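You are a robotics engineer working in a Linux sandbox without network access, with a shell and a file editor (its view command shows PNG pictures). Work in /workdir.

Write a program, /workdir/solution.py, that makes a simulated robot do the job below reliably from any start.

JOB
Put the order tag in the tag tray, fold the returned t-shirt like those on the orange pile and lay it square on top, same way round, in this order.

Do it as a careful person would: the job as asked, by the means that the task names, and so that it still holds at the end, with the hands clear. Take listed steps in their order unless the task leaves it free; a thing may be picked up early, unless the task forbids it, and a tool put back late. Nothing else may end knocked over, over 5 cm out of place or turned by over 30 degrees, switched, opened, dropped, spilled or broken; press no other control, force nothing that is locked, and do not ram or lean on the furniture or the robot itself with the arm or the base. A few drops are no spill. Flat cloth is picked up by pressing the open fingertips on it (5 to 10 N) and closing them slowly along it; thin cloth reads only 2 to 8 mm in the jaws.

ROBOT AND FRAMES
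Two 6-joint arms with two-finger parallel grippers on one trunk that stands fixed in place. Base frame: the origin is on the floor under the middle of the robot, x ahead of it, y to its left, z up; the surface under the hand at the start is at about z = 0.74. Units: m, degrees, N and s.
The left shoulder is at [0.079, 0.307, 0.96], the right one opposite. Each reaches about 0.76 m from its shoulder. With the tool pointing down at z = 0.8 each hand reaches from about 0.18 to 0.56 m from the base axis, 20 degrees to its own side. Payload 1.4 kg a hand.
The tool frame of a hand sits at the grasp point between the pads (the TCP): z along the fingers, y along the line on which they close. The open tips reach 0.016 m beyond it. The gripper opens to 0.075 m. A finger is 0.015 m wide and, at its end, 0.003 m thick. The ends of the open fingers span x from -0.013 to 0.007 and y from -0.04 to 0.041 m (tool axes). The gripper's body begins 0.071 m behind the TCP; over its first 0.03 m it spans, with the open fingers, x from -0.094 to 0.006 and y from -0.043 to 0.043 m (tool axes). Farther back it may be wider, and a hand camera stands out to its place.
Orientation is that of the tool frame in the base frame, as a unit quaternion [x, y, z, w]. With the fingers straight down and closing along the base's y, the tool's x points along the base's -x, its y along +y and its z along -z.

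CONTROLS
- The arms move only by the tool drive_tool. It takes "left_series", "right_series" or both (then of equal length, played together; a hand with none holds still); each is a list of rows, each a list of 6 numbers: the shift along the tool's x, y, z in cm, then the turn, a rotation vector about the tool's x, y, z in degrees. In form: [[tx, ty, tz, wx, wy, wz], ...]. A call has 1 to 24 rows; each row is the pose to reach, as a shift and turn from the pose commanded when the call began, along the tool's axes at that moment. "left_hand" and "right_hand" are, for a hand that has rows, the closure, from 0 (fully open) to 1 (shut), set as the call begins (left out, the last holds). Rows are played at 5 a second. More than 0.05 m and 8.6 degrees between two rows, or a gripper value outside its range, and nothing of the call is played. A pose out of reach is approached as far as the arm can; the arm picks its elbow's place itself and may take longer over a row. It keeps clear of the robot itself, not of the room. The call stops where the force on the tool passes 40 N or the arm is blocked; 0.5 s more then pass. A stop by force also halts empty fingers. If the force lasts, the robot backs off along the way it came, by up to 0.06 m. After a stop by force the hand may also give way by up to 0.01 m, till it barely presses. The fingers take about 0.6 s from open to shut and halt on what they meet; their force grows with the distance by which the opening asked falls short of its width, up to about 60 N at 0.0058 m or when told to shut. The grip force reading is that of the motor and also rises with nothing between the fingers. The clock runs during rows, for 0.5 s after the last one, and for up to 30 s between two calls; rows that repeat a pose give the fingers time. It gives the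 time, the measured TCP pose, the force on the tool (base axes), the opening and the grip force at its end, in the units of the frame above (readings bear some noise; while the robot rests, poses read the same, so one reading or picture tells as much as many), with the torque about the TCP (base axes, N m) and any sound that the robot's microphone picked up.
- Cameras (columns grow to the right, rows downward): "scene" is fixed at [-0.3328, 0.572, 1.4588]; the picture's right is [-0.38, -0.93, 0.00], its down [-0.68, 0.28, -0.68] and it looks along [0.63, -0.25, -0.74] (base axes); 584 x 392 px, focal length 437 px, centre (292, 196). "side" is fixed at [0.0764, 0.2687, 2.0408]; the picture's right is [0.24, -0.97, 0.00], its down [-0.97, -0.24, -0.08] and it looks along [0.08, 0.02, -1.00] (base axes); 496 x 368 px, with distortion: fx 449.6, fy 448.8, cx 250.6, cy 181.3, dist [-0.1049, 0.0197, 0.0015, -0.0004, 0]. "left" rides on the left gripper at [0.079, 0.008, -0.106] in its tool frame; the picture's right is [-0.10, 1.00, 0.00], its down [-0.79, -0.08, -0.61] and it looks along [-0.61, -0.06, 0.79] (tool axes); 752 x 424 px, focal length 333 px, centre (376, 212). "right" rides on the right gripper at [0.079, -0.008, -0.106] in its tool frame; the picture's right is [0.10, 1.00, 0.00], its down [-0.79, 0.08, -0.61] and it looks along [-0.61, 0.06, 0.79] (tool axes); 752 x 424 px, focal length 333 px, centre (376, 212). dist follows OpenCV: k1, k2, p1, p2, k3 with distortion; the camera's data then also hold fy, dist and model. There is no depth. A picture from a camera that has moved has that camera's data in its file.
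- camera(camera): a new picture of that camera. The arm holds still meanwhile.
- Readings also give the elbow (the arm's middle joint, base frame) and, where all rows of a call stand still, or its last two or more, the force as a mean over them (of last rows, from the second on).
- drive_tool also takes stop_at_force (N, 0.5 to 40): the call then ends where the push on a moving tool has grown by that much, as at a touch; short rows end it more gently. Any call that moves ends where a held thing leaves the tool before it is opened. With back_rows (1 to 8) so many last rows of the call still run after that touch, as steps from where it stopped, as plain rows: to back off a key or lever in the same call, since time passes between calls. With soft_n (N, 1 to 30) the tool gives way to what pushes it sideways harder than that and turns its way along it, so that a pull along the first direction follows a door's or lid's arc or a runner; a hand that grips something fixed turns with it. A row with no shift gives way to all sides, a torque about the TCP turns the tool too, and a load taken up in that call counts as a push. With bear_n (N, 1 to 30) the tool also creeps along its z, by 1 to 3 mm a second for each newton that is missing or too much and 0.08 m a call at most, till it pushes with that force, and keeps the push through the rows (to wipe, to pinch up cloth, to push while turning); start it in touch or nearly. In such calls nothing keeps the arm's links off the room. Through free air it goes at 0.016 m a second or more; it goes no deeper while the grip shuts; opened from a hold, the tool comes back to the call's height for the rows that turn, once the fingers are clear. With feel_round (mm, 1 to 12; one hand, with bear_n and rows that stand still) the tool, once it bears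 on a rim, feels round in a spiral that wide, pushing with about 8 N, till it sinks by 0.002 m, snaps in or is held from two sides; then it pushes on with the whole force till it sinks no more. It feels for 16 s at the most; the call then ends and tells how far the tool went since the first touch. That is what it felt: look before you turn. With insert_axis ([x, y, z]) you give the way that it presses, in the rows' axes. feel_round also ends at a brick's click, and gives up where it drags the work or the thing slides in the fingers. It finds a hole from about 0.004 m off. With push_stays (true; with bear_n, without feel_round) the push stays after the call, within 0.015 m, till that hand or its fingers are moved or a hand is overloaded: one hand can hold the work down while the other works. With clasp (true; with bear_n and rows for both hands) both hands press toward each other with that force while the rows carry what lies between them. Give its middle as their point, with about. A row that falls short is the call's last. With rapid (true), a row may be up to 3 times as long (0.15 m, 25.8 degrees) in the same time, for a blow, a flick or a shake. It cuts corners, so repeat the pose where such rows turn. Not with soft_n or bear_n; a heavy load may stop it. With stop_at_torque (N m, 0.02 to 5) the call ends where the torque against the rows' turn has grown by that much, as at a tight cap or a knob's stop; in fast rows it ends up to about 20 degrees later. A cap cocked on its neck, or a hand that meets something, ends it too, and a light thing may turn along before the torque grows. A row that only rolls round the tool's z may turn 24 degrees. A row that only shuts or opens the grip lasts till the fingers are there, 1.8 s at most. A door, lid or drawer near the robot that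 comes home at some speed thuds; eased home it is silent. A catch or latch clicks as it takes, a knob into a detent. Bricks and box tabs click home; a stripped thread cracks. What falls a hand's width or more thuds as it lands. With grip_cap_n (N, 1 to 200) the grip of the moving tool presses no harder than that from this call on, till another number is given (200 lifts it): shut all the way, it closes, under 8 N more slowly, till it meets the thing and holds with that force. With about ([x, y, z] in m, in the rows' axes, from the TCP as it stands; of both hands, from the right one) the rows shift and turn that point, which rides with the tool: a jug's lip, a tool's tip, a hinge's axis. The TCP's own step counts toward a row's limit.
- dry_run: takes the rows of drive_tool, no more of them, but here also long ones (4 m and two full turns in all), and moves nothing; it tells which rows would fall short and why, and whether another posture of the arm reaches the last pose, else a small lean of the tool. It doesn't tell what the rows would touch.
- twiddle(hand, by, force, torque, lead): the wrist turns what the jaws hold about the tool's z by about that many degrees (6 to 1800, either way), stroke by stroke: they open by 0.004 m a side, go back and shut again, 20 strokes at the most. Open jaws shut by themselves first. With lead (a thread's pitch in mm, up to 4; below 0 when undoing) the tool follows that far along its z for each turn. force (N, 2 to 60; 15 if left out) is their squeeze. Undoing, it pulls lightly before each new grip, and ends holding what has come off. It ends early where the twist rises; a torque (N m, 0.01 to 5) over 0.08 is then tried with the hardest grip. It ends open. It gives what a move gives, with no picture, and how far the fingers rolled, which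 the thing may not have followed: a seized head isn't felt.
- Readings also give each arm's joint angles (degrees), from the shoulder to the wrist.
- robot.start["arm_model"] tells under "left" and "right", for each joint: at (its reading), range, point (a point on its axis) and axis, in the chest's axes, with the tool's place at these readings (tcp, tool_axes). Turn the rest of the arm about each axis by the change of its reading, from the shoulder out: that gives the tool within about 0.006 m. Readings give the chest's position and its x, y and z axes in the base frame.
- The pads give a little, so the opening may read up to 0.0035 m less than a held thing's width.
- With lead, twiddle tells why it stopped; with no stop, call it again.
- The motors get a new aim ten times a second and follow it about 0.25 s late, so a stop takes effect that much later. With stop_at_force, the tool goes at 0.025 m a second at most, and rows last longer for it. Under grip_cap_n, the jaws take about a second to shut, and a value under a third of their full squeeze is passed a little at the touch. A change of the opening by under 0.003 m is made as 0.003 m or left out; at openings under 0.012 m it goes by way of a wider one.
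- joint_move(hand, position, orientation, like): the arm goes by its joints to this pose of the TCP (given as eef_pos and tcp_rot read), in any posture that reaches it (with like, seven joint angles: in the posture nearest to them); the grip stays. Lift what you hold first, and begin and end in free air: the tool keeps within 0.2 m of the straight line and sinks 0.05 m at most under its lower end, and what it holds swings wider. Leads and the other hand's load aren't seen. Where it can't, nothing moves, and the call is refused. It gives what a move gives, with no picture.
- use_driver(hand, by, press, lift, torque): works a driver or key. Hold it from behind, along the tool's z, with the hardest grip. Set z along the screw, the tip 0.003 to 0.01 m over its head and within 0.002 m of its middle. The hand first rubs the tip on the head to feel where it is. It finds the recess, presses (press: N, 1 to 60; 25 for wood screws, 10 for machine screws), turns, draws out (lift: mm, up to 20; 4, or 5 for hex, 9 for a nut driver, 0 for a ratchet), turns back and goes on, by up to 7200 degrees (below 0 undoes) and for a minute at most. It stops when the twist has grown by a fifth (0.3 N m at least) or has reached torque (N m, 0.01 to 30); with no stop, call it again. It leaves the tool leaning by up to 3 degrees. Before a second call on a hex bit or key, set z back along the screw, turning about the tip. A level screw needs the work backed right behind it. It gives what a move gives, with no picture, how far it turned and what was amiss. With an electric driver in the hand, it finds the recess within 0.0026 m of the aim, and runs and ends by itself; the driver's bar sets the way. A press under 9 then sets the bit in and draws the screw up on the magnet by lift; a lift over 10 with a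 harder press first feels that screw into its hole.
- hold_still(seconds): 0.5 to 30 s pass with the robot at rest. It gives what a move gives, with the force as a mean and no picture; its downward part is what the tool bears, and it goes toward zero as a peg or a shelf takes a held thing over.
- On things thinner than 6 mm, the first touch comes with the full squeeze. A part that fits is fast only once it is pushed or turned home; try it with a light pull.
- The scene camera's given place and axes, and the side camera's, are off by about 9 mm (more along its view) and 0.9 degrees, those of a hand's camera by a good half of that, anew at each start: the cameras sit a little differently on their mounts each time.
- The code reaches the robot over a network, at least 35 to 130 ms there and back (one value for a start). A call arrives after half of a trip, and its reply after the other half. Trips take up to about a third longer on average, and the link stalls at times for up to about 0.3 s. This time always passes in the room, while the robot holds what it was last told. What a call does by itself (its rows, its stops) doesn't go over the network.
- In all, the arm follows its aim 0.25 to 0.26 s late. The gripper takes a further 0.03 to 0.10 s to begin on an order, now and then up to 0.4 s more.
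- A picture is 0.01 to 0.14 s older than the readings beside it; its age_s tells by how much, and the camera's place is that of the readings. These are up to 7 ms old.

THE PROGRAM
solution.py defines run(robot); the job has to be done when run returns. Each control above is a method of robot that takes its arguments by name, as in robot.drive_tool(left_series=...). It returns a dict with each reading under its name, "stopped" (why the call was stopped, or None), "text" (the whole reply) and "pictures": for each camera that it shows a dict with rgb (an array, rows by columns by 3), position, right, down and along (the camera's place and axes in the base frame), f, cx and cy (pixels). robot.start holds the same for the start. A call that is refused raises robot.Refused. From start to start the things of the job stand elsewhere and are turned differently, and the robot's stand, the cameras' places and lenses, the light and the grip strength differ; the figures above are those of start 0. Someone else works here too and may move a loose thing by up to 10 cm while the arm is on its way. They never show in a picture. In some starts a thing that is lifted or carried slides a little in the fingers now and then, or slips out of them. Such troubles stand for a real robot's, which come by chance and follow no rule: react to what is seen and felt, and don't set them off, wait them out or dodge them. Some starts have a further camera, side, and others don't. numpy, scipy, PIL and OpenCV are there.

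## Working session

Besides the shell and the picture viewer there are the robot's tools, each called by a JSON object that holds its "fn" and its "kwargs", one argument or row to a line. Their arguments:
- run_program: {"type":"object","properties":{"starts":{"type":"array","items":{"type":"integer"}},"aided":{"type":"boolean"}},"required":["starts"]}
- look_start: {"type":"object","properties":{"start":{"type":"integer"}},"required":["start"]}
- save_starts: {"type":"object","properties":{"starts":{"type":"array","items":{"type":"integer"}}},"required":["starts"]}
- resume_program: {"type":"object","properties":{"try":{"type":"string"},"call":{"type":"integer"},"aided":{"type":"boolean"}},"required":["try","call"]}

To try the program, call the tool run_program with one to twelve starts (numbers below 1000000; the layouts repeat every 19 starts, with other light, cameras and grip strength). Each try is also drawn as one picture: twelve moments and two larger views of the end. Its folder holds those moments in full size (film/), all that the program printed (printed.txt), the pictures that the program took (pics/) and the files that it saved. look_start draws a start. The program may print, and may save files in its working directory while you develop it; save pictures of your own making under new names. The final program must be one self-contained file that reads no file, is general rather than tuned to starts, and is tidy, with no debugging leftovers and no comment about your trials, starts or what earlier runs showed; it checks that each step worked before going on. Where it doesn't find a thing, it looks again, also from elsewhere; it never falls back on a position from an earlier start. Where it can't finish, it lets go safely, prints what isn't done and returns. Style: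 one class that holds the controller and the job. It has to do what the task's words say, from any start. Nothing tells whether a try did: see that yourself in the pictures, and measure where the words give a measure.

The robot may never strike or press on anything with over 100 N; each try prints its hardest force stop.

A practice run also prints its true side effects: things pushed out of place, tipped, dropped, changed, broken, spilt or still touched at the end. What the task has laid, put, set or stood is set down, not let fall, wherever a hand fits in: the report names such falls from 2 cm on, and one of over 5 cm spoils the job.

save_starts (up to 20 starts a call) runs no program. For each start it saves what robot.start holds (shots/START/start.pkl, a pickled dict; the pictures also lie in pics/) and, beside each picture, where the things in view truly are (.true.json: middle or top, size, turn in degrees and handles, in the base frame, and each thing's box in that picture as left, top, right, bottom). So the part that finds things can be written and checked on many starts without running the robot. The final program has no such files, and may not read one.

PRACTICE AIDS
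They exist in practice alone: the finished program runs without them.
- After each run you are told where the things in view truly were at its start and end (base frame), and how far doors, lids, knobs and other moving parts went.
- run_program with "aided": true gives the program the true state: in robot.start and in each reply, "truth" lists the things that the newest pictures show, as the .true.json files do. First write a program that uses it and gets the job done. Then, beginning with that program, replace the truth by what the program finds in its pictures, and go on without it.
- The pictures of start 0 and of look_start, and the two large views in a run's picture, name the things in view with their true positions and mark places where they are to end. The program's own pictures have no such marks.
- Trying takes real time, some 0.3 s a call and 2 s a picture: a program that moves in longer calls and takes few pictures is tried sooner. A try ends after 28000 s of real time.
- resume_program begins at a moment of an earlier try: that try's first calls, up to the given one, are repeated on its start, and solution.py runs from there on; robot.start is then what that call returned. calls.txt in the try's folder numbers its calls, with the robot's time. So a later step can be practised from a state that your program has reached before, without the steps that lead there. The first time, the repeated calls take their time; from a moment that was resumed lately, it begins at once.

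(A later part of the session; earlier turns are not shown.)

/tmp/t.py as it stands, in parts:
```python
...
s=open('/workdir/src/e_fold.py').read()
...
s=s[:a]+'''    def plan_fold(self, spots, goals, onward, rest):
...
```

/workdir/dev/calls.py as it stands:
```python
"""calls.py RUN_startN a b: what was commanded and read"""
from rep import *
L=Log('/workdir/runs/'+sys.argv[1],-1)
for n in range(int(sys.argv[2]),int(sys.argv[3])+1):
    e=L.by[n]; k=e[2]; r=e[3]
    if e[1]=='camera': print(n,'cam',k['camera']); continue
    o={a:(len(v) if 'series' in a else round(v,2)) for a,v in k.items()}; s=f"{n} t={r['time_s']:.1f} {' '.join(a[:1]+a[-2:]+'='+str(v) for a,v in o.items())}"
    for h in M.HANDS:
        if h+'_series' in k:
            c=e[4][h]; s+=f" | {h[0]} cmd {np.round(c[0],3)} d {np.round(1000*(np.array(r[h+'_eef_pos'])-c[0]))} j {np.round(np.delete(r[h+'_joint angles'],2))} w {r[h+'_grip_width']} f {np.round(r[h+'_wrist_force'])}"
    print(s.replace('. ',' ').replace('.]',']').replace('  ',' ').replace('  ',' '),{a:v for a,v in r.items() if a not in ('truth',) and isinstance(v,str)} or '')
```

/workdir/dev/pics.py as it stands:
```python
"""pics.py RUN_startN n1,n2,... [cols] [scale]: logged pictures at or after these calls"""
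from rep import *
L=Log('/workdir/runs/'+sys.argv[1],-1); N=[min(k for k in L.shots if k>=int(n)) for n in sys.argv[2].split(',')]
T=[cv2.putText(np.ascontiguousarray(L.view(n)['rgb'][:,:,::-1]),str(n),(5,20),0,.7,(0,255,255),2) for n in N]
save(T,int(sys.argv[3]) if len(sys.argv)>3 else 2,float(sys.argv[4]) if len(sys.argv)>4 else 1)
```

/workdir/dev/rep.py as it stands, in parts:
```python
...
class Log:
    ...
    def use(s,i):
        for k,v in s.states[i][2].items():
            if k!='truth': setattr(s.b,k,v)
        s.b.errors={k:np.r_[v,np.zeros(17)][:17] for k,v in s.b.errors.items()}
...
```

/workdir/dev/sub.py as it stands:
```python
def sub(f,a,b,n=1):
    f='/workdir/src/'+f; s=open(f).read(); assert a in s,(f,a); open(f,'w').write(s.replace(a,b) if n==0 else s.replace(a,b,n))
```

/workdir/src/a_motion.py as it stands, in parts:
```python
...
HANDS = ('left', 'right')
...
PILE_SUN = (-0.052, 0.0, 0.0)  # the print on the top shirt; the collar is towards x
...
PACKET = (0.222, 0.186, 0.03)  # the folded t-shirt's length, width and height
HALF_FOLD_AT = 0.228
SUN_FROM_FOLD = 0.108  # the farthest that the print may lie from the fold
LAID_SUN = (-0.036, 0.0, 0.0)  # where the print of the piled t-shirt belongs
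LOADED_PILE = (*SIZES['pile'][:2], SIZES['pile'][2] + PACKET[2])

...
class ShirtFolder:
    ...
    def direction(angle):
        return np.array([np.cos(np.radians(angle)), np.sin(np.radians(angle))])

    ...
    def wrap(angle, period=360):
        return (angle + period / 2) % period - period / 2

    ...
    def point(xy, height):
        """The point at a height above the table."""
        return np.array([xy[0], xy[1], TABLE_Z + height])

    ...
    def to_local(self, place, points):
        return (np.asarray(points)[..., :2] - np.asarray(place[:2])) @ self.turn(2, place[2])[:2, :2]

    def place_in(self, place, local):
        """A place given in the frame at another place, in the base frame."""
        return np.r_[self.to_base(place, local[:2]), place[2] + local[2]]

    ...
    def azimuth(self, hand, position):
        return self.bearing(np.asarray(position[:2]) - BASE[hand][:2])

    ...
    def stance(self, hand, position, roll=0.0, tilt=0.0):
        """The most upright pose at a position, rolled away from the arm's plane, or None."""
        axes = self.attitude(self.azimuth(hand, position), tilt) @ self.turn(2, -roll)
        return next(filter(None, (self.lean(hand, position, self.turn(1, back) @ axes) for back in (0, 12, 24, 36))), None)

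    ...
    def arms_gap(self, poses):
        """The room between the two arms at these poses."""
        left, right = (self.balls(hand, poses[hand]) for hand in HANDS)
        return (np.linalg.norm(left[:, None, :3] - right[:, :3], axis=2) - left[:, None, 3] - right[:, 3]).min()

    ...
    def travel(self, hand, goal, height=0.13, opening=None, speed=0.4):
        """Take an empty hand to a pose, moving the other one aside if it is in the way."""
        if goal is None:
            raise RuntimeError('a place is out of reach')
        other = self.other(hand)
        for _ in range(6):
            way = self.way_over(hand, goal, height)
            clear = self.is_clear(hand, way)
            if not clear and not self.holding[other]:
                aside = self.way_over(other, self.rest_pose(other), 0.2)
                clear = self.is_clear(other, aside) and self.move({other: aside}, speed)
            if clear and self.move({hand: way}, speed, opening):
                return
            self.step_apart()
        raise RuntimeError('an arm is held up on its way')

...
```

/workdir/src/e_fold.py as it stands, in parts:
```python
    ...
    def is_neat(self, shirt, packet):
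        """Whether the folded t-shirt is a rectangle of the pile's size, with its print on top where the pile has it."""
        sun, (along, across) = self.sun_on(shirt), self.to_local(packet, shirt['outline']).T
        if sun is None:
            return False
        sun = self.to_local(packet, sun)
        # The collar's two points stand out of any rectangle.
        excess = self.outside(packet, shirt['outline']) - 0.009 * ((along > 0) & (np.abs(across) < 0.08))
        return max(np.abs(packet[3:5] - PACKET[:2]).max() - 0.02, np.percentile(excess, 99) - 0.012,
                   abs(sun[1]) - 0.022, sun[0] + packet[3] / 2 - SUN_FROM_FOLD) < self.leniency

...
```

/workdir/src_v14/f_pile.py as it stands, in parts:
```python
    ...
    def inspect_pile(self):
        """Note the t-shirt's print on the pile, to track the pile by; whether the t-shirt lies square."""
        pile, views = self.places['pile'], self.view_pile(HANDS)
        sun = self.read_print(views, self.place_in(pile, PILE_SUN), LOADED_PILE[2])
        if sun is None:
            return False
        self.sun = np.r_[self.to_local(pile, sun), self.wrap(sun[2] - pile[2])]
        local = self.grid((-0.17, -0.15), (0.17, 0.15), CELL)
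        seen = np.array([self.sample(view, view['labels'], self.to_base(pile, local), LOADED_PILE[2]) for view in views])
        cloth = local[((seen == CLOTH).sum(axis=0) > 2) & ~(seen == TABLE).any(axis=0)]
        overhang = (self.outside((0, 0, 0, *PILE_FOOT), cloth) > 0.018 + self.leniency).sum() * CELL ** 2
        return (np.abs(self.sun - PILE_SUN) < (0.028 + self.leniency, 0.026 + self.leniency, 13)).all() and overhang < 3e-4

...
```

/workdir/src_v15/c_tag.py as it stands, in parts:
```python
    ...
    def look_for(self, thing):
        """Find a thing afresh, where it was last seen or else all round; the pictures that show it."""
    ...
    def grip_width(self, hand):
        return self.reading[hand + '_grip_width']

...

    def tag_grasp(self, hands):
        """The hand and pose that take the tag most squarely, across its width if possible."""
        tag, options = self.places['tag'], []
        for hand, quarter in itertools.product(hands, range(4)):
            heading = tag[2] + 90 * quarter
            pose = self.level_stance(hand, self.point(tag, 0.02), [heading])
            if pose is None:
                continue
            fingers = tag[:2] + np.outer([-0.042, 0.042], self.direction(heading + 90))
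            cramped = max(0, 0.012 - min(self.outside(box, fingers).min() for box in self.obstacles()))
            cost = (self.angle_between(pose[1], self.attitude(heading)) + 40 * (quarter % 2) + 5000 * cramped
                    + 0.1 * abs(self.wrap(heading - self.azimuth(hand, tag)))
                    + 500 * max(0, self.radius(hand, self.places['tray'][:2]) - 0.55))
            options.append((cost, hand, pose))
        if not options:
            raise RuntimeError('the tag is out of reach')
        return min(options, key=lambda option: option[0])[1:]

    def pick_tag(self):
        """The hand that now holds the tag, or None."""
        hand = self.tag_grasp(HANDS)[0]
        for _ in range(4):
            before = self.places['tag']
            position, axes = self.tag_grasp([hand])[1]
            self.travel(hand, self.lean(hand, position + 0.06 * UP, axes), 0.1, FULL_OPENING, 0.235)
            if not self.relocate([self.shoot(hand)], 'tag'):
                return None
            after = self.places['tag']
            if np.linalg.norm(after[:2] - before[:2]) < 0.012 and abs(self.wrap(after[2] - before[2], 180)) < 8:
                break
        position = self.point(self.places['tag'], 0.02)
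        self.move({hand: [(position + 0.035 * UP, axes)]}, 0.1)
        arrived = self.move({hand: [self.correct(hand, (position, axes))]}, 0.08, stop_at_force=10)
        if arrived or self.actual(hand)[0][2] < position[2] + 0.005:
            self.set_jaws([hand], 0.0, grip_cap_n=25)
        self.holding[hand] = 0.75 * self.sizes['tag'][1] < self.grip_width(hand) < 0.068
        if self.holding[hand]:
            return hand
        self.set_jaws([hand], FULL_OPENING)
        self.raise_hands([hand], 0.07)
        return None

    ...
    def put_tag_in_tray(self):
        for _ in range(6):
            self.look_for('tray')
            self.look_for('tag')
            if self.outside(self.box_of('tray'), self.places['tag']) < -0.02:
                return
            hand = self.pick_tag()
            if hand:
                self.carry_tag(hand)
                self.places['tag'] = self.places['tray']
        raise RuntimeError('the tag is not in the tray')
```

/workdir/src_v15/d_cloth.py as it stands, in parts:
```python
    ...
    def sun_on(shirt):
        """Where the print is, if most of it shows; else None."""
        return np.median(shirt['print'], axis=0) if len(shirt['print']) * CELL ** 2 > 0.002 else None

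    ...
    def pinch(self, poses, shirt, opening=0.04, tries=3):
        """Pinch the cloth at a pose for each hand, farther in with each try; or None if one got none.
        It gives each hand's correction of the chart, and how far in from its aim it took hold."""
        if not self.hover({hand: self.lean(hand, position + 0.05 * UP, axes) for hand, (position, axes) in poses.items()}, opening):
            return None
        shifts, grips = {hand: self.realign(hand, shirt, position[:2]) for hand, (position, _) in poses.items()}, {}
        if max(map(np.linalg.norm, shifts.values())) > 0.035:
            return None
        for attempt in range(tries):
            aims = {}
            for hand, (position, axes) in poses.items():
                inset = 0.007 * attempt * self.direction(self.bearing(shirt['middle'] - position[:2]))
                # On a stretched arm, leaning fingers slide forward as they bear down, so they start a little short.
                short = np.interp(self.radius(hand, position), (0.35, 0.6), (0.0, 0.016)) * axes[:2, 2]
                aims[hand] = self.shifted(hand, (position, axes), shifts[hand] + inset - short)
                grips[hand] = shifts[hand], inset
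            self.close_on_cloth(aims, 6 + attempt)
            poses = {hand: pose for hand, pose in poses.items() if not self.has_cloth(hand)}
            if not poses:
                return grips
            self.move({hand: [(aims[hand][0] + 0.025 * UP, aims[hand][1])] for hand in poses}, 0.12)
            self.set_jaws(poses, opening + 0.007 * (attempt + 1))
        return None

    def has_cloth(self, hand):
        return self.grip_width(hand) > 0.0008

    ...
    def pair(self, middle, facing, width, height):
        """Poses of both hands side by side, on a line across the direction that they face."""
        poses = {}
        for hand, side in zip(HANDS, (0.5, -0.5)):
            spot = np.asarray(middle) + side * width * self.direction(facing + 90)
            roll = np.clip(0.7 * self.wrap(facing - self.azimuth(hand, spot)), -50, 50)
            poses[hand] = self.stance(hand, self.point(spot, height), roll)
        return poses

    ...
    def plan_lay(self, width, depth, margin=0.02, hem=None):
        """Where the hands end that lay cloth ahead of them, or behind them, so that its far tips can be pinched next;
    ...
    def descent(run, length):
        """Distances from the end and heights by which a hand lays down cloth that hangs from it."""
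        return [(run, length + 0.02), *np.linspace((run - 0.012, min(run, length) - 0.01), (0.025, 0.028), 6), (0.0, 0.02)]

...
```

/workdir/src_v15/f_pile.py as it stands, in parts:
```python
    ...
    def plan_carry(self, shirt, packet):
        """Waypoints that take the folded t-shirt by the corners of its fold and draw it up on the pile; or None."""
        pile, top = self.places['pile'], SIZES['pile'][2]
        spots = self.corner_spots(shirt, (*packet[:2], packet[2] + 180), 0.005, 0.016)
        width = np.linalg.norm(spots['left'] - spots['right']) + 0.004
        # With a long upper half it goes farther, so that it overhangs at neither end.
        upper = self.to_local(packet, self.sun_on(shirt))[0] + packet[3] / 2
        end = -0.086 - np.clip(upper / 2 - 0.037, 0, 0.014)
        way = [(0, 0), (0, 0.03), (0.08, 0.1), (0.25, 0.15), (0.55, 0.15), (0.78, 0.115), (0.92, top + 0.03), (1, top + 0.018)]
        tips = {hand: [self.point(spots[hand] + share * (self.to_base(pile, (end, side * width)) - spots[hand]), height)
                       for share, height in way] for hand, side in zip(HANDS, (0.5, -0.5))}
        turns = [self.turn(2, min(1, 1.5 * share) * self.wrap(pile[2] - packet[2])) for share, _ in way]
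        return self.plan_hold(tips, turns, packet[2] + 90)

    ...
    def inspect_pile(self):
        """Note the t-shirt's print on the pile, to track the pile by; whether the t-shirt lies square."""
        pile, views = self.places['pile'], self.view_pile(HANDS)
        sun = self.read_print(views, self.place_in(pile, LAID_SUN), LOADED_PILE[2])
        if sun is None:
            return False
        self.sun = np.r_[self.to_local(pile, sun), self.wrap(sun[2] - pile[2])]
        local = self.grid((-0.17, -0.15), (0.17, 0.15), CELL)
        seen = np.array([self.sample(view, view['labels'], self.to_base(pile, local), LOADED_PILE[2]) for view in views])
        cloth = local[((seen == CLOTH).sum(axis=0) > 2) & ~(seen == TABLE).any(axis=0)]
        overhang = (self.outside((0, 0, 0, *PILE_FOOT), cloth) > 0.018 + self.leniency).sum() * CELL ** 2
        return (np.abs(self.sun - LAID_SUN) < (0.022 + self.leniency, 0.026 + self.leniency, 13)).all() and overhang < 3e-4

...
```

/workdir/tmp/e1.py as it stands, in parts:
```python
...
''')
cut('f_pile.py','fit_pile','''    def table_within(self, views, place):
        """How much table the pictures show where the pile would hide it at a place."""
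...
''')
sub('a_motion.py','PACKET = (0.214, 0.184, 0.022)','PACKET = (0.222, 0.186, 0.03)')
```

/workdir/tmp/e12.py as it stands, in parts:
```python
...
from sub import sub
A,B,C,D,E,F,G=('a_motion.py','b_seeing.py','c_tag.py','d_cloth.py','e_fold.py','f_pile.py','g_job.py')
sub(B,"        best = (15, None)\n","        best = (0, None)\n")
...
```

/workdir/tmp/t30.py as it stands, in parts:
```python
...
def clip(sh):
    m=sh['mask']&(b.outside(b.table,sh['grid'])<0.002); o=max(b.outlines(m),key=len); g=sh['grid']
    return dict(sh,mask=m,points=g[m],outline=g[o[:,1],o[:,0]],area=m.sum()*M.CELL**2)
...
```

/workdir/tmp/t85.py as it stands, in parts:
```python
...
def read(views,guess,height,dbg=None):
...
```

View /workdir/tmp/m.png

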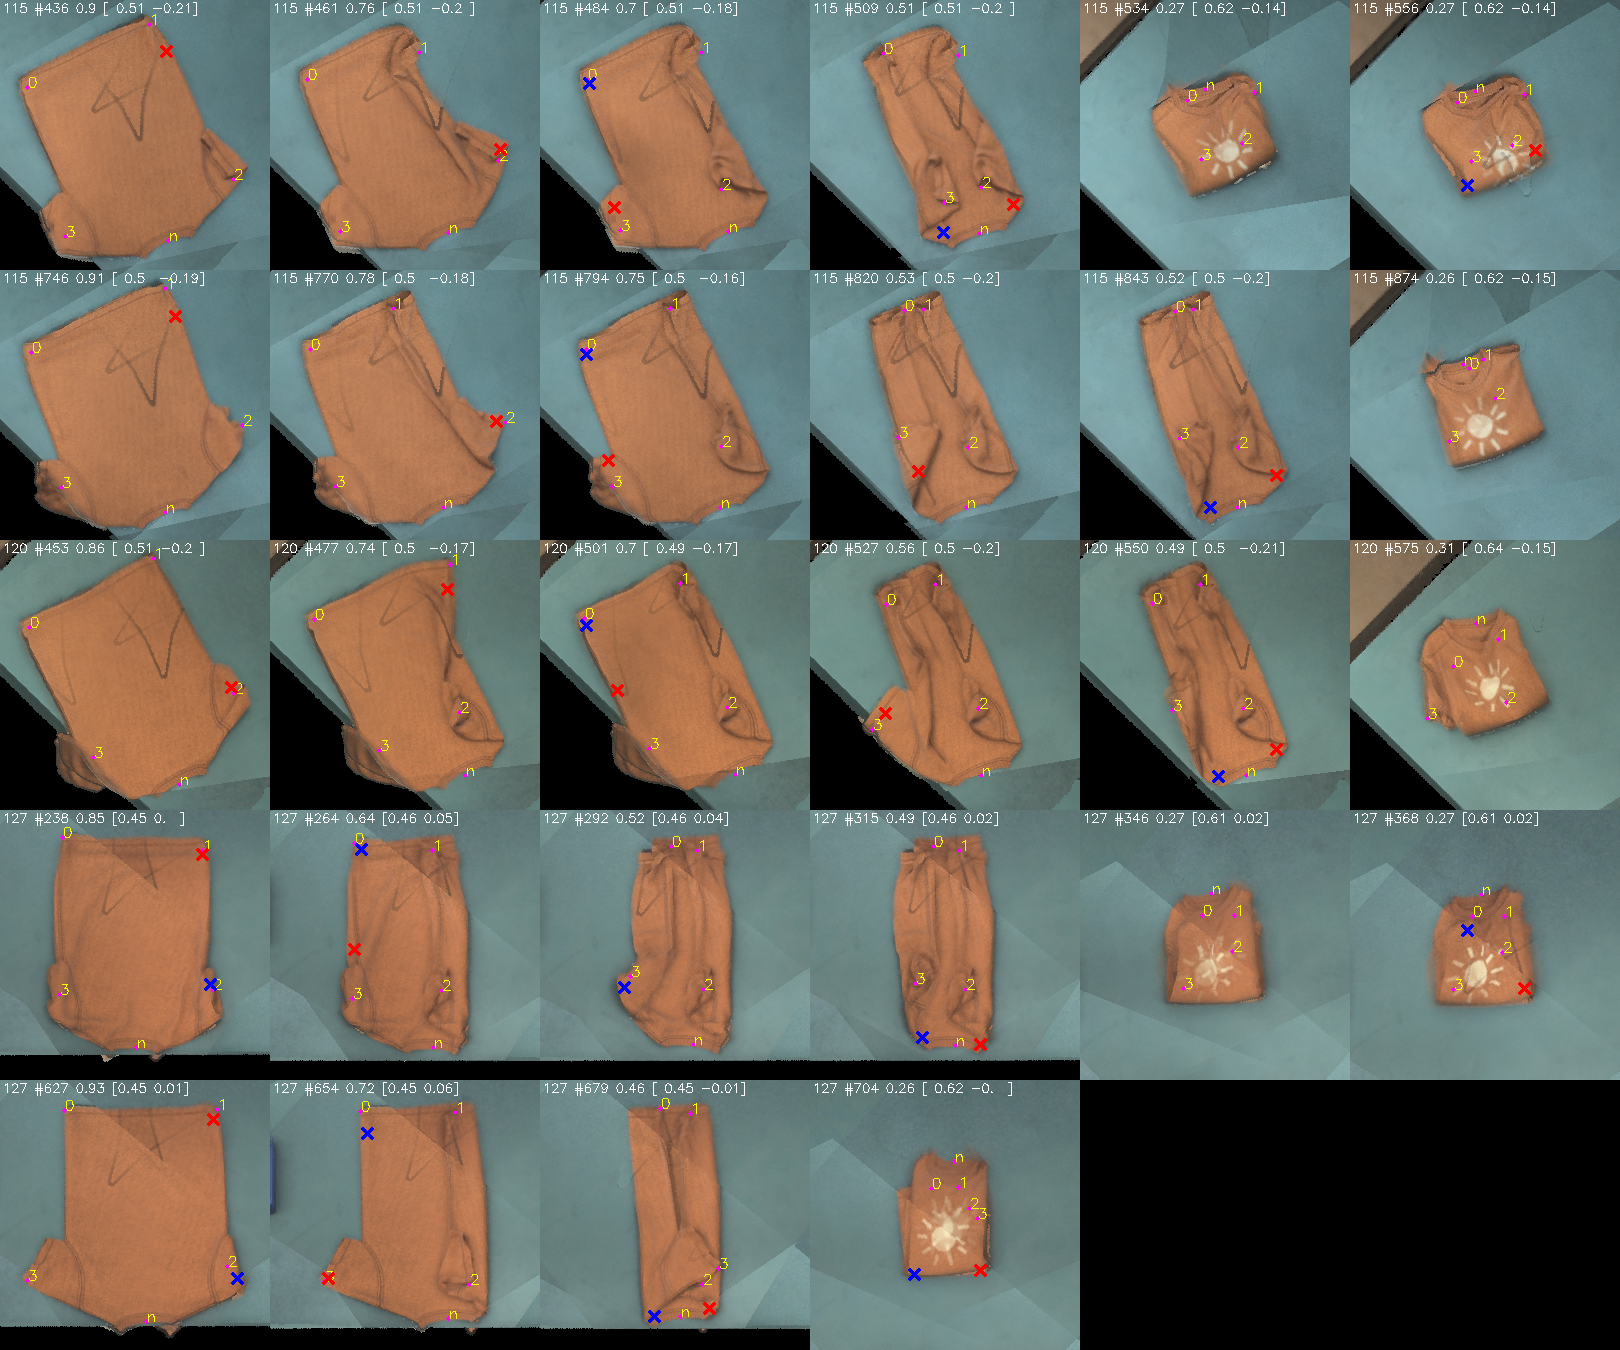

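```bash
cd /workdir/dev; OMP_NUM_THREADS=1 python calls.py 049_start117 60 169 | grep -v cam | grep -v "rid=1" | cut -c1-150; OMP_NUM_THREADS=1 python pics.py 049_start117 67,71,75,89,103,117,131,149,153,165,167,169 4 0.55
```

```text
60 t=75.2 les=2 | l cmd [0.503 0.036 0.799] d [ 0 0 -0] j [30 65 45 60 95 33] w 0.0751 f [-4 2 -0] 
61 t=77.2 sce=10 les=3 | l cmd [0.503 0.035 0.764] d [-0 1 2] j [30 67 49 54 95 33] w 0.0751 f [ 2 -1 0] 
62 t=79.7 g_n=25 les=1 lnd=1.0 | l cmd [0.503 0.035 0.764] d [0 0 1] j [30 67 49 54 95 33] w 0.0394 f [ 4 -2 4] 
63 t=82.7 les=11 | l cmd [0.573 0.189 0.818] d [-31 -76 -2] j [21 64 42 61 93 16] w 0.0 f [-4 2 -0] {'stopped': 'stopped in row 7 (left hand): the hel
64 t=84.3 les=1 lnd=0.29 | l cmd [0.542 0.112 0.816] d [ 1 -0 1] j [21 65 42 62 92 16] w 0.0537 f [-3 0 -0] 
65 t=85.0 les=1 | l cmd [0.543 0.112 0.844] d [-0 1 -2] j [21 61 44 62 92 16] w 0.0537 f [ 5 -2 0] 
98 t=118.1 les=15 lnd=0.0 | l cmd [0.526 0.08 0.824] d [-0 -1 3] j [20 62 45 72 89 98] w 0.0751 f [ 2 -1 0] 
108 t=130.8 les=17 lnd=0.0 | l cmd [0.534 0.082 0.824] d [-1 -0 2] j [ 20 64 43 73 89 104] w 0.0751 f [ 4 -1 0] 
118 t=143.0 les=17 lnd=0.0 | l cmd [0.519 0.083 0.824] d [0 1 2] j [ 20 58 54 68 89 104] w 0.0751 f [-0 -0 1] 
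128 t=155.3 les=17 lnd=0.0 | l cmd [0.528 0.083 0.824] d [1 1 3] j [ 20 61 47 71 89 103] w 0.0751 f [0 1 1] 
138 t=167.7 les=17 lnd=0.0 | l cmd [0.529 0.083 0.824] d [1 1 2] j [ 20 61 47 71 89 103] w 0.0748 f [0 0 0] 
150 t=181.7 les=9 lnd=0.0 | l cmd [0.518 0.083 0.823] d [-0 1 4] j [ 29 63 42 71 87 -69] w 0.0748 f [ 1 -1 1] 
152 t=182.8 les=2 | l cmd [0.528 0.086 0.798] d [-0 -0 2] j [ 28 72 32 75 87 -70] w 0.0748 f [-3 2 0] 
153 t=184.9 sce=10 les=3 | l cmd [0.528 0.086 0.762] d [ 0 -0 0] j [ 28 74 36 69 87 -71] w 0.0748 f [-4 2 1] 
154 t=186.4 g_n=25 les=1 lnd=1.0 | l cmd [0.528 0.086 0.762] d [-1 1 -2] j [ 28 74 37 69 87 -71] w 0.0616 f [-1 -0 0] 
155 t=188.4 les=7 | l cmd [0.556 0.191 0.818] d [ 0 -2 -0] j [ 16 64 43 70 87 -72] w 0.0616 f [-2 1 0] 
159 t=190.0 les=4 | l cmd [0.556 0.193 0.769] d [-0 -1 1] j [ 16 70 43 67 87 -72] w 0.0616 f [-1 -0 -0] 
160 t=191.0 les=1 lnd=0.0 | l cmd [0.556 0.193 0.769] d [-1 -1 0] j [ 16 70 43 67 87 -72] w 0.0745 f [ 1 -1 1] 
161 t=192.2 les=3 | l cmd [0.556 0.193 0.843] d [-1 -1 -2] j [ 16 63 40 75 87 -72] w 0.0745 f [-2 1 0] 
```

View /workdir/tmp/m.png

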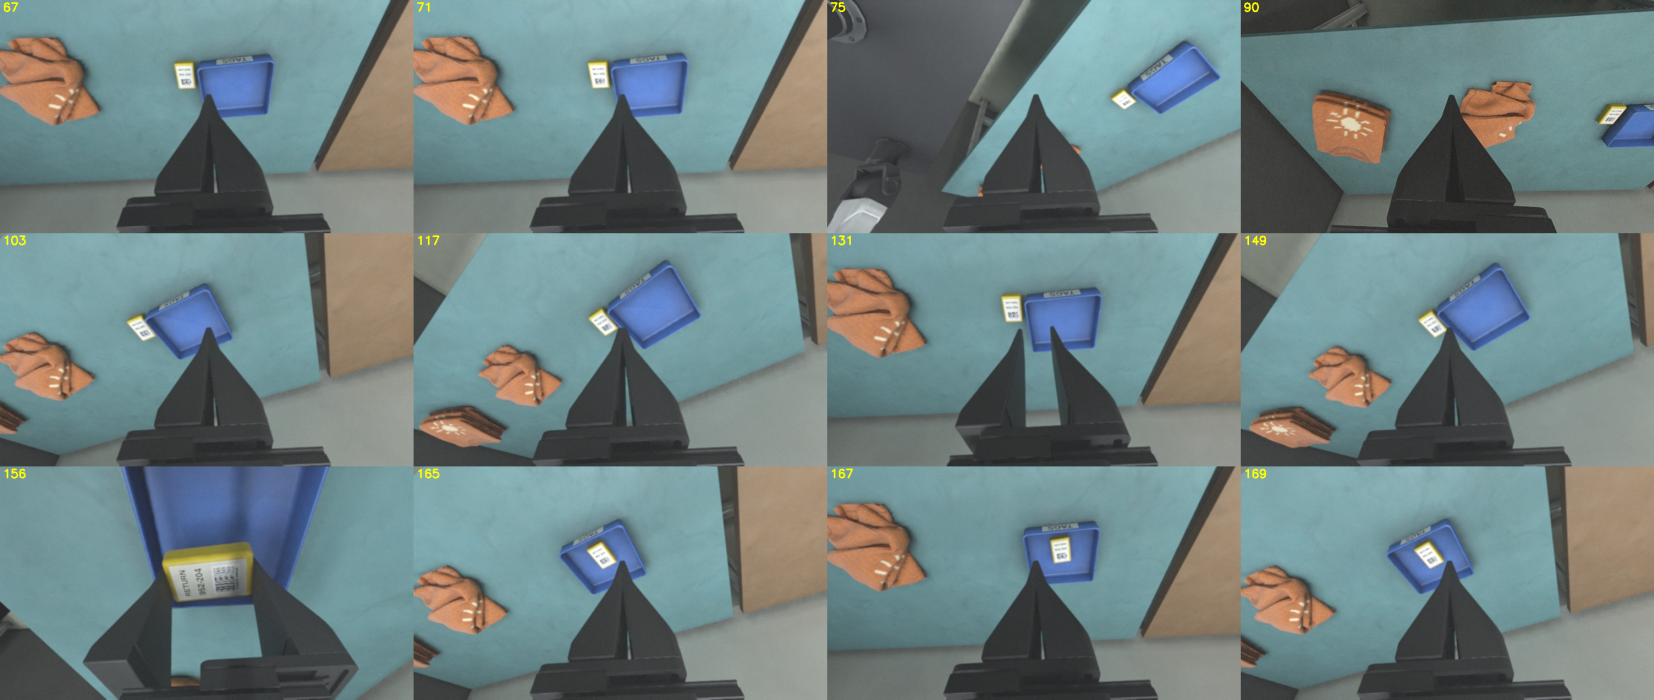

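```bash
cd /workdir/dev; sed -n '/^\[320\]/,/^\[38/p' ../runs/049_start123/trace.txt | cut -c1-220; OMP_NUM_THREADS=1 python calls.py 049_start123 346 364 | grep -v cam | cut -c1-250; sed -n '/^\[332\]/,/^\[39/p' ../runs/049_start125/trace.txt | cut -c1-220; grep -h "width" ../runs/04[29]_start*/trace.txt | awk '{print $NF}' | sort | head -24 | tr '\n' ' '; grep -c "SHORT" ../runs/049_start*/trace.txt
```

```text
[320] t=493/1438 shirt area 0.037 open 0.24
[320] t=493/1438 PACKET False [ 0.618 -0.006 -0.039  0.199  0.188] out 0.005 sun [-3.400e-02 -3.000e-03 -5.629e+00]
[320] t=493/1438 FAILED RuntimeError('the t-shirt is not folded neatly')
[320] t=493/1438 SETDOWN {'left': False, 'right': False}
[322] t=496/1439 STEP fold_and_pile
[330] t=502/1446 pile guess [ 0.517 -0.448 25.278] seen [ 0.517 -0.448 25.343] [ 0.526 -0.443 24.   ] [[2.0, -11.0, 1.0], [8.0, -4.0, -1.0]]
[342] t=516/1460 shirt area 0.037 open 0.24
[342] t=516/1460 grasp any
[350] t=530/1522 pinch left [0.545 0.061] shift [-2.  2.] miss [-2. -6.  7.] tilt 20 w 0.005
[350] t=530/1522 pinch right [ 0.536 -0.075] shift [-1. -0.] miss [2. 3. 6.] tilt 36 w 0.005
[352] t=536/1569 width 0.15
[352] t=536/1569 lay 0.15 [0.37 0.   0.  ] 0.25
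[355] t=544/1623 SHORT left cmd [0.375 0.071 0.762] read [0.449 0.058 0.813] 4.828 [2.0, -3.3, 0.4]
[355] t=544/1623 SHORT right cmd [ 0.378 -0.073  0.763] read [ 0.457 -0.065  0.828] 5.11 [0.4, 3.3, -0.2]
[355] t=544/1623 SETDOWN {'left': True, 'right': True}
[357] t=550/1673 STOP stopped in row 4 (right hand): the force on the tool changed by as much as was asked (forearm on the other arm); the commanded pose now lies on the row's line, as far along as the tool got
[357] t=550/1673 SHORT right cmd [ 0.458 -0.064  0.768] read [ 0.451 -0.061  0.778] 2.192 [0.4, -0.4, 3.5]
[359] t=558/1716 SHORT left cmd [0.449 0.058 0.837] read [0.447 0.06  0.802] 0.831 [1.6, -0.2, -0.7]
[359] t=558/1716 SHORT right cmd [ 0.451 -0.062  0.848] read [ 0.449 -0.062  0.778] 0.412 [1.5, -0.3, 0.2]
[378] t=583/1787 shirt area 0.038 open 0.25
[378] t=583/1787 grasp any
[386] t=598/1852 pinch left [0.542 0.097] shift [-3.  2.] miss [ 3. -6.  5.] tilt 20 w 0.003
347 t=524.4 les=2 res=2 | l cmd [0.543 0.058 0.768] d [-1 -2 2] j [27 67 48 49 99 29] w 0.0399 f [ 2 -1 1] | r cmd [ 0.539 -0.08 0.766] d [-1 2 2] j [ 21 51 84 15 71 -28] w 0.0399 f [-0 0 1] 
348 t=525.2 les=1 res=1 | l cmd [0.544 0.06 0.758] d [-1 -2 4] j [27 67 50 47 99 29] w 0.0399 f [-1 1 10] | r cmd [ 0.54 -0.081 0.755] d [-0 4 5] j [ 21 52 84 13 70 -28] w 0.0399 f [-4 -2 7] 
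349 t=526.4 b_n=6 les=3 res=3 | l cmd [0.544 0.06 0.758] d [-1 -2 5] j [27 67 50 46 99 29] w 0.0399 f [ 0 -0 8] | r cmd [ 0.54 -0.081 0.755] d [0 4 4] j [ 21 52 84 13 70 -28] w 0.0399 f [-4 -2 8] 
350 t=530.2 b_n=6 g_n=60 les=1 lnd=1.0 res=1 rnd=1.0 | l cmd [0.544 0.06 0.757] d [ 2 -8 4] j [27 67 50 45 98 29] w 0.0048 f [-2 -1 8] | r cmd [ 0.541 -0.08 0.752] d [4 9 6] j [ 21 53 83 12 69 -28] w 0.0049 f [-2 -0 6] 
351 t=534.0 les=16 res=16 | l cmd [0.447 0.107 1.266] d [ -7 -30 10] j [24 12 43 59 79 20] w 0.0048 f [ 3 -15 3] | r cmd [ 0.448 -0.111 1.268] d [-9 27 8] j [23 13 40 62 78 20] w 0.0048 f [ 1 14 -3] 
352 t=535.9 rid=1 les=6 res=6 | l cmd [0.448 0.072 1.266] d [ 1 -7 -1] j [28 15 40 60 85 20] w 0.0046 f [-1 -3 -1] | r cmd [ 0.449 -0.077 1.268] d [-4 4 -1] j [27 14 41 61 85 21] w 0.0044 f [2 3 1] 
353 t=538.9 les=7 res=7 | l cmd [0.639 0.07 1.225] d [-5 -7 -6] j [20 32 45 20 87 15] w 0.0046 f [ 1 -2 2] | r cmd [ 0.64 -0.077 1.227] d [-9 10 -3] j [20 33 43 23 87 17] w 0.0044 f [-2 2 -2] 
354 t=540.4 sds=1.0 
355 t=544.4 les=19 res=19 | l cmd [0.375 0.071 0.762] d [ 74 -13 50] j [29 58 57 64 87 20] w 0.0044 f [ 2 -3 0] | r cmd [ 0.378 -0.073 0.763] d [79 9 65] j [28 58 54 66 87 20] w 0.0043 f [ 0 3 -0] {'right hand out of reach, approached as far as the a
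356 t=546.8 sce=10 les=3 | l cmd [0.449 0.058 0.767] d [ 1 -3 3] j [29 61 61 55 86 20] w 0.0044 f [ 2 -6 6] 
357 t=550.3 sce=10 res=4 | r cmd [ 0.458 -0.064 0.768] d [-7 3 10] j [28 61 60 58 85 20] w 0.0041 f [ 0 -0 4] {'stopped': "stopped in row 4 (right hand): the force on the tool changed by as much as was asked (forearm on the other arm); the commanded 
358 t=556.8 les=1 lnd=0.2 res=1 rnd=0.2 | l cmd [0.449 0.058 0.767] d [-0 1 3] j [28 61 61 56 86 20] w 0.0602 f [-2 2 2] | r cmd [ 0.451 -0.061 0.778] d [-2 -0 -0] j [28 60 60 58 85 20] w 0.0602 f [ 2 0 -0] 
359 t=557.6 les=2 res=2 | l cmd [0.449 0.058 0.837] d [ -3 1 -35] j [29 57 60 60 86 20] w 0.0604 f [ 2 -0 -1] | r cmd [ 0.451 -0.062 0.848] d [ -2 0 -70] j [28 60 60 58 85 20] w 0.0602 f [ 2 -0 0] {'right hand out of reach, approached as far as the a
360 t=563.2 les=1 lnd=1.0 res=1 rnd=1.0 | l cmd [0.447 0.06 0.801] d [ 1 -1 1] j [29 57 60 61 86 20] w 0.0 f [ 0 0 -1] | r cmd [ 0.449 -0.062 0.778] d [1 2 2] j [28 61 60 58 84 20] w 0.0075 f [2 0 1] 
361 t=564.0 res=1 | r cmd [ 0.451 -0.061 0.778] d [1 2 2] j [28 61 58 59 84 20] w 0.0075 f [-3 -2 -0] 
362 t=565.5 res=1 rnd=0.33 | r cmd [ 0.451 -0.061 0.778] d [2 2 3] j [28 61 58 59 84 20] w 0.0505 f [0 0 1] 
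363 t=566.4 res=2 | r cmd [ 0.451 -0.065 0.808] d [ 1 2 -2] j [27 59 57 63 84 20] w 0.0505 f [-2 -2 0] 
364 t=567.4 res=2 | r cmd [ 0.451 -0.065 0.877] d [ 0 -1 -2] j [27 56 47 76 84 19] w 0.0505 f [ 0 1 -0] 
[332] t=506/1378 shirt area 0.041 open 0.27
[332] t=506/1378 PACKET False [ 0.613  0.003 -1.831  0.217  0.18 ] out 0.029 sun [-0.013  0.002 -0.744]
[332] t=506/1378 FAILED RuntimeError('the t-shirt is not folded neatly')
[332] t=506/1378 SETDOWN {'left': False, 'right': False}
[334] t=508/1379 STEP fold_and_pile
[342] t=515/1386 pile guess [  0.5    -0.621 -27.883] seen [  0.5    -0.621 -27.828] [  0.512  -0.617 -28.   ] [[-1.0, -5.0, 1.0], [5.0, 1.0, -2.0]]
[354] t=529/1399 shirt area 0.042 open 0.27
[354] t=529/1400 grasp any
[362] t=541/1443 pinch left [0.521 0.077] shift [-1. -0.] miss [ 0. -5.  7.] tilt 36 w 0.005
[362] t=541/1443 pinch right [ 0.526 -0.068] shift [ 1. -5.] miss [0. 4. 6.] tilt 12 w 0.004
[364] t=546/1491 width 0.162
[364] t=546/1492 lay 0.162 [ 0.34 -0.04  0.  ] 0.25
[367] t=555/1548 SHORT left cmd [0.344 0.044 0.763] read [0.378 0.036 0.782] 2.829 [2.0, -4.6, -1.0]
[367] t=555/1548 SHORT right cmd [ 0.341 -0.108  0.762] read [ 0.378 -0.096  0.772] 4.466 [3.2, 2.5, 1.4]
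[367] t=555/1548 SETDOWN {'left': True, 'right': True}
[385] t=574/1594 shirt area 0.047 open 0.31
[385] t=574/1594 grasp any
[393] t=590/1679 pinch left [0.551 0.054] shift [3. 1.] miss [-3. -2.  6.] tilt 28 w 0.004
0.15 0.157 0.162 0.163 0.165 0.166 0.167 0.169 0.169 0.171 0.172 0.174 0.176 0.184 0.186 0.189 0.211 0.216 0.216 0.217 0.219 0.219 0.22 0.22 ../runs/049_start113/trace.txt:6
../runs/049_start114/trace.txt:3
../runs/049_start115/trace.txt:0
../runs/049_start116/trace.txt:0
../runs/049_start117/trace.txt:1
../runs/049_start118/trace.txt:0
../runs/049_start119/trace.txt:0
../runs/049_start120/trace.txt:0
../runs/049_start121/trace.txt:30
../runs/049_start123/trace.txt:6
../runs/049_start125/trace.txt:5
../runs/049_start127/trace.txt:0
```

```bash
cd /workdir/dev; python - <<'P'
import re,glob,numpy as np
R=[];F=[]
for f in sorted(glob.glob('/workdir/runs/0[34]?_start*/trace.txt')):
    if int(f.split('/')[-2][:3])<38: continue
    T=open(f).read().split('\n'); ev=[]
    for l in T:
        if m:=re.search(r'shirt area (\S+)',l): ev.append(('a',float(m[1])))
        elif m:=re.search(r'pinch (\w+) \[(.*?)\]',l): ev.append(('p',np.array(m[2].split(),float)))
        elif m:=re.search(r'width (\S+)',l): ev.append(('w',eval(m[1])))
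        elif 'fetch' in l: ev.append(('f',0))
        elif 'FLAT' in l: ev.append(('F',0))
    for i,e in enumerate(ev):
        nxt=[x[1] for x in ev[i:] if x[0]=='a'][:3]; prev=[x[1] for x in ev[:i] if x[0]=='a'][-1:]
        if e[0]=='w' and e[1] and ev[i-2][0]=='p' and prev[0]<.05: R.append((round(np.linalg.norm(ev[i-1][1]-ev[i-2][1]),3),e[1],prev,nxt))
        if e[0]=='f' and prev and prev[0]<.05: F.append((prev,nxt))
for lo,hi in((0,.145),(.145,.16),(.16,.18),(.18,.21),(.21,1)):
    S=[r for r in R if lo<=r[0]<hi and len(r[3])==3]; print(lo,hi,len(S),'w',sorted(r[1] for r in S),np.round(np.mean([r[3] for r in S],0),3))
S=[r for r in F if len(r[1])==3]; print('fetch',len(S),np.mean([r[1] for r in S],0))
P
```

```text
0 0.145 4 w [0.15, 0.161, 0.163, 0.165] [0.044 0.072 0.086]
0.145 0.16 13 w [0.157, 0.162, 0.166, 0.167, 0.169, 0.169, 0.171, 0.172, 0.174, 0.216, 0.226, 0.33, 0.33] [0.064 0.083 0.114]
0.16 0.18 14 w [0.176, 0.181, 0.184, 0.186, 0.189, 0.209, 0.217, 0.217, 0.22, 0.221, 0.364, 0.395, 0.423, 0.436] [0.068 0.086 0.104]
0.18 0.21 17 w [0.186, 0.219, 0.225, 0.226, 0.246, 0.248, 0.249, 0.254, 0.258, 0.283, 0.286, 0.288, 0.289, 0.29, 0.294, 0.325, 0.459] [0.07  0.103 0.121]
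0.21 1 18 w [0.25, 0.254, 0.255, 0.259, 0.259, 0.259, 0.297, 0.299, 0.302, 0.338, 0.359, 0.366, 0.392, 0.401, 0.408, 0.418, 0.472, 0.485] [0.07  0.102 0.112]
fetch 18 [0.04555556 0.06644444 0.08894444]
```

```bash
cd /workdir/dev; python - <<'P'
from sub import sub
from cutter import cut
sub('d_cloth.py','''            poses[hand] = self.stance(hand, self.point(spot, height), roll)
''','''            # Close together, the hands lean so that the wrists keep apart.
            poses[hand] = self.stance(hand, self.point(spot, height), roll, np.interp(width, (0.14, 0.21), (32, 0)))
''')
sub('a_motion.py','HALF_FOLD_AT = 0.228\nSUN_FROM_FOLD = 0.108  # the farthest that the print may lie from the fold\nLAID_SUN = (-0.036, 0.0, 0.0)  # where the print of the piled t-shirt belongs\n','HALF_FOLD_AT = 0.229\n')
sub('d_cloth.py','''            poses = {hand: pose for hand, pose in poses.items() if not self.has_cloth(hand)}
            if not poses:
                return grips''','''            poses = {hand: pose for hand, pose in poses.items() if self.grip_width(hand) < 0.0009}
            if not poses:
                return grips''')
sub('d_cloth.py','return self.grip_width(hand) > 0.0008','return self.grip_width(hand) > 0.00025')
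sub('e_fold.py','abs(sun[1]) - 0.022, sun[0] + packet[3] / 2 - SUN_FROM_FOLD) < self.leniency','abs(sun[1]) - 0.022, abs(sun[0] - PILE_SUN[0]) - 0.03) < self.leniency')
sub('f_pile.py','''        # With a long upper half it goes farther, so that it overhangs at neither end.
        upper = self.to_local(packet, self.sun_on(shirt))[0] + packet[3] / 2
        end = -0.086 - np.clip(upper / 2 - 0.037, 0, 0.014)
''','''        end = 0.02 - packet[3] / 2
''')
sub('f_pile.py','self.place_in(pile, LAID_SUN)','self.place_in(pile, PILE_SUN)')
sub('f_pile.py','(np.abs(self.sun - LAID_SUN) < (0.022 + self.leniency,','(np.abs(self.sun - PILE_SUN) < (0.026 + self.leniency,')
sub('c_tag.py','''    def tag_grasp(self, hands):
        """The hand and pose that take the tag most squarely, across its width if possible."""''','''    def tag_grasp(self, hands, biases):
        """The hand and pose that take the tag most squarely, across its width if possible; each heading has a bias."""''')
sub('c_tag.py','''                    + 0.1 * abs(self.wrap(heading - self.azimuth(hand, tag)))
''','''                    + 0.1 * abs(self.wrap(heading - self.azimuth(hand, tag))) + biases[int(heading % 360 // 90)]
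''')
sub('c_tag.py','''    def pick_tag(self):
        """The hand that now holds the tag, or None."""
        hand = self.tag_grasp(HANDS)[0]
''','''    def pick_tag(self, attempt):
        """The hand that now holds the tag, or None. With each attempt, the heading and the aim vary more."""
        biases, stray = min(attempt, 3) * self.chance.uniform(0, 20, 4), min(attempt, 3) * self.chance.uniform(-0.003, 0.003, 2)
        hand = self.tag_grasp(HANDS, biases)[0]
''')
sub('c_tag.py','self.tag_grasp([hand])[1]','self.tag_grasp([hand], biases)[1]')
sub('c_tag.py',"position = self.point(self.places['tag'], 0.02)","position = self.point(self.places['tag'][:2] + stray, 0.02)")
sub('c_tag.py','''        for _ in range(6):
            self.look_for('tray')''','''        for attempt in range(7):
            self.look_for('tray')''')
sub('c_tag.py','self.pick_tag()','self.pick_tag(attempt)')
P
cd ..; ./mk.sh src/x11.py; cd dev; OMP_NUM_THREADS=1 python - <<'P'
from rep import *
L=Log('/workdir/runs/049_start123',-1); b=L.b; L.use([i for i,s in enumerate(L.states) if s[1]=='packet'][0])
for w in (.14,.15,.165,.18,.2,.21,.23):
    e=b.plan_lay(w,.25,.09); P=[b.pair(e[:2]+a*b.direction(e[2]),e[2],w,h) for a,h in [(0.05,.53),(.26,.49)]+b.descent(.26,.25)]
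    print(w,e,[round(1000*b.arms_gap(p)) if all(p.values()) else None for p in P])
P
grep -n "def locate" -A48 ../src/b_seeing.py
```

```text
0.14 [0.37 0.   0.  ] [72, 69, 41, 33, 18, 17, 19, 21, 23, 25]
0.15 [0.37 0.   0.  ] [81, 79, 50, 42, 27, 19, 21, 22, 24, 25]
0.165 [0.37 0.   0.  ] [96, 93, 62, 55, 40, 24, 25, 25, 26, 26]
0.18 [0.37 0.   0.  ] [111, 108, 75, 69, 53, 35, 30, 30, 29, 29]
0.2 [0.37 0.   0.  ] [130, 128, 93, 87, 71, 56, 39, 38, 36, 35]
0.21 [0.37 0.   0.  ] [140, 138, 102, 95, 80, 66, 49, 43, 41, 40]
0.23 [0.37 0.   0.  ] [160, 156, 118, 113, 99, 83, 70, 64, 62, 61]
258:    def locate(self, views, thing, tolerance=1.5):
259-        """Find a thing where its shape best explains the pictures; how well it does, or 0 if it is not found."""
260-        middles = []
261-        for blob in sorted((blob for view in views for blob in self.blobs(view, thing)), key=lambda blob: -blob['whole']):
262-            if all(np.linalg.norm(blob['middle'] - middle) > 0.07 for middle in middles):
263-                middles.append(blob['middle'])
264-        best = 0
265-        for middle in middles[:4]:
266-            terms = [(np.arange(3), lambda place, view=view, eye=self.eye(view), blob=blob:
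267-                      self.shape_misfit(view, eye, thing, place, blob), 1.0)
268-                     for view, blob in self.sightings(views, thing, middle)]
269-            for turn in range(0, 360 if thing == 'pile' else 180, 45):
270-                place = self.adjust([*middle, turn], np.array([0.05, 0.05, 60]), terms,
271-                                    np.geomspace(40, 2 * tolerance, 9))
272-                support = np.concatenate([1 / (1 + (misfit(place) / tolerance) ** 2) for _, misfit, _ in terms])
273-                if support.sum() > 15 and support.sum() * support.mean() > best:
274-                    best, self.places[thing] = support.sum() * support.mean(), place
275-        return best
276-
277-    @staticmethod
278-    def doubts(camera):
279-        """Likely errors of a camera's turn and place; on a hand also of the joints, and of the base's place and tilt."""
280-        if camera in HANDS:
281-            return [0.5] * 3 + [0.005] * 3 + [2.0] * 6 + [0.01, 0.01, 0.003, 1.0, 1.0]
282-        return [0.9] * 3 + [0.01] * 3
283-
284-    def calibrate(self, views):
285-        """Fit the errors of the arms and cameras, the table and the things to all pictures at once."""
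286-        names = [*self.errors, *self.places, 'table']
287-        blocks = [*map(np.zeros_like, self.errors.values()), *self.places.values(), self.table]
288-        spreads = [*map(self.doubts, self.errors), *[[0.04, 0.04, 20]] * len(self.places), [0.04, 0.04, 4, 0.06, 0.06]]
289-        index = dict(zip(names, np.split(np.arange(sum(map(len, blocks))), np.cumsum([len(b) for b in blocks]))))
290-        terms = []
291-        for view in views:
292-            rays = self.table_rim(view)
293-            if len(rays):
294-                terms.append((np.r_[index[view['camera']], index['table']], lambda values, view=view, rays=rays:
295-                              self.rim_misfit(view, self.eye(view, values[:-5]), values[-5:], rays), 0.03))
296-        for thing, place in self.places.items():
297-            for view, blob in self.sightings(views, thing, place):
298-                terms.append((np.r_[index[view['camera']], index[thing]],
299-                              lambda values, view=view, thing=thing, blob=blob: self.shape_misfit(
300-                                  view, self.eye(view, values[:-3]), thing, values[-3:], blob),
301-                              0.03 if thing == 'pile' else 0.08))
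302-        values = self.adjust(np.concatenate(blocks), np.concatenate(spreads), terms, np.geomspace(40, 2.5, 14))
303-        self.errors = {name: values[index[name]] for name in self.errors}
304-        self.places = {thing: values[index[thing]] for thing in self.places}
305-        self.table = values[index['table']]
306-
```

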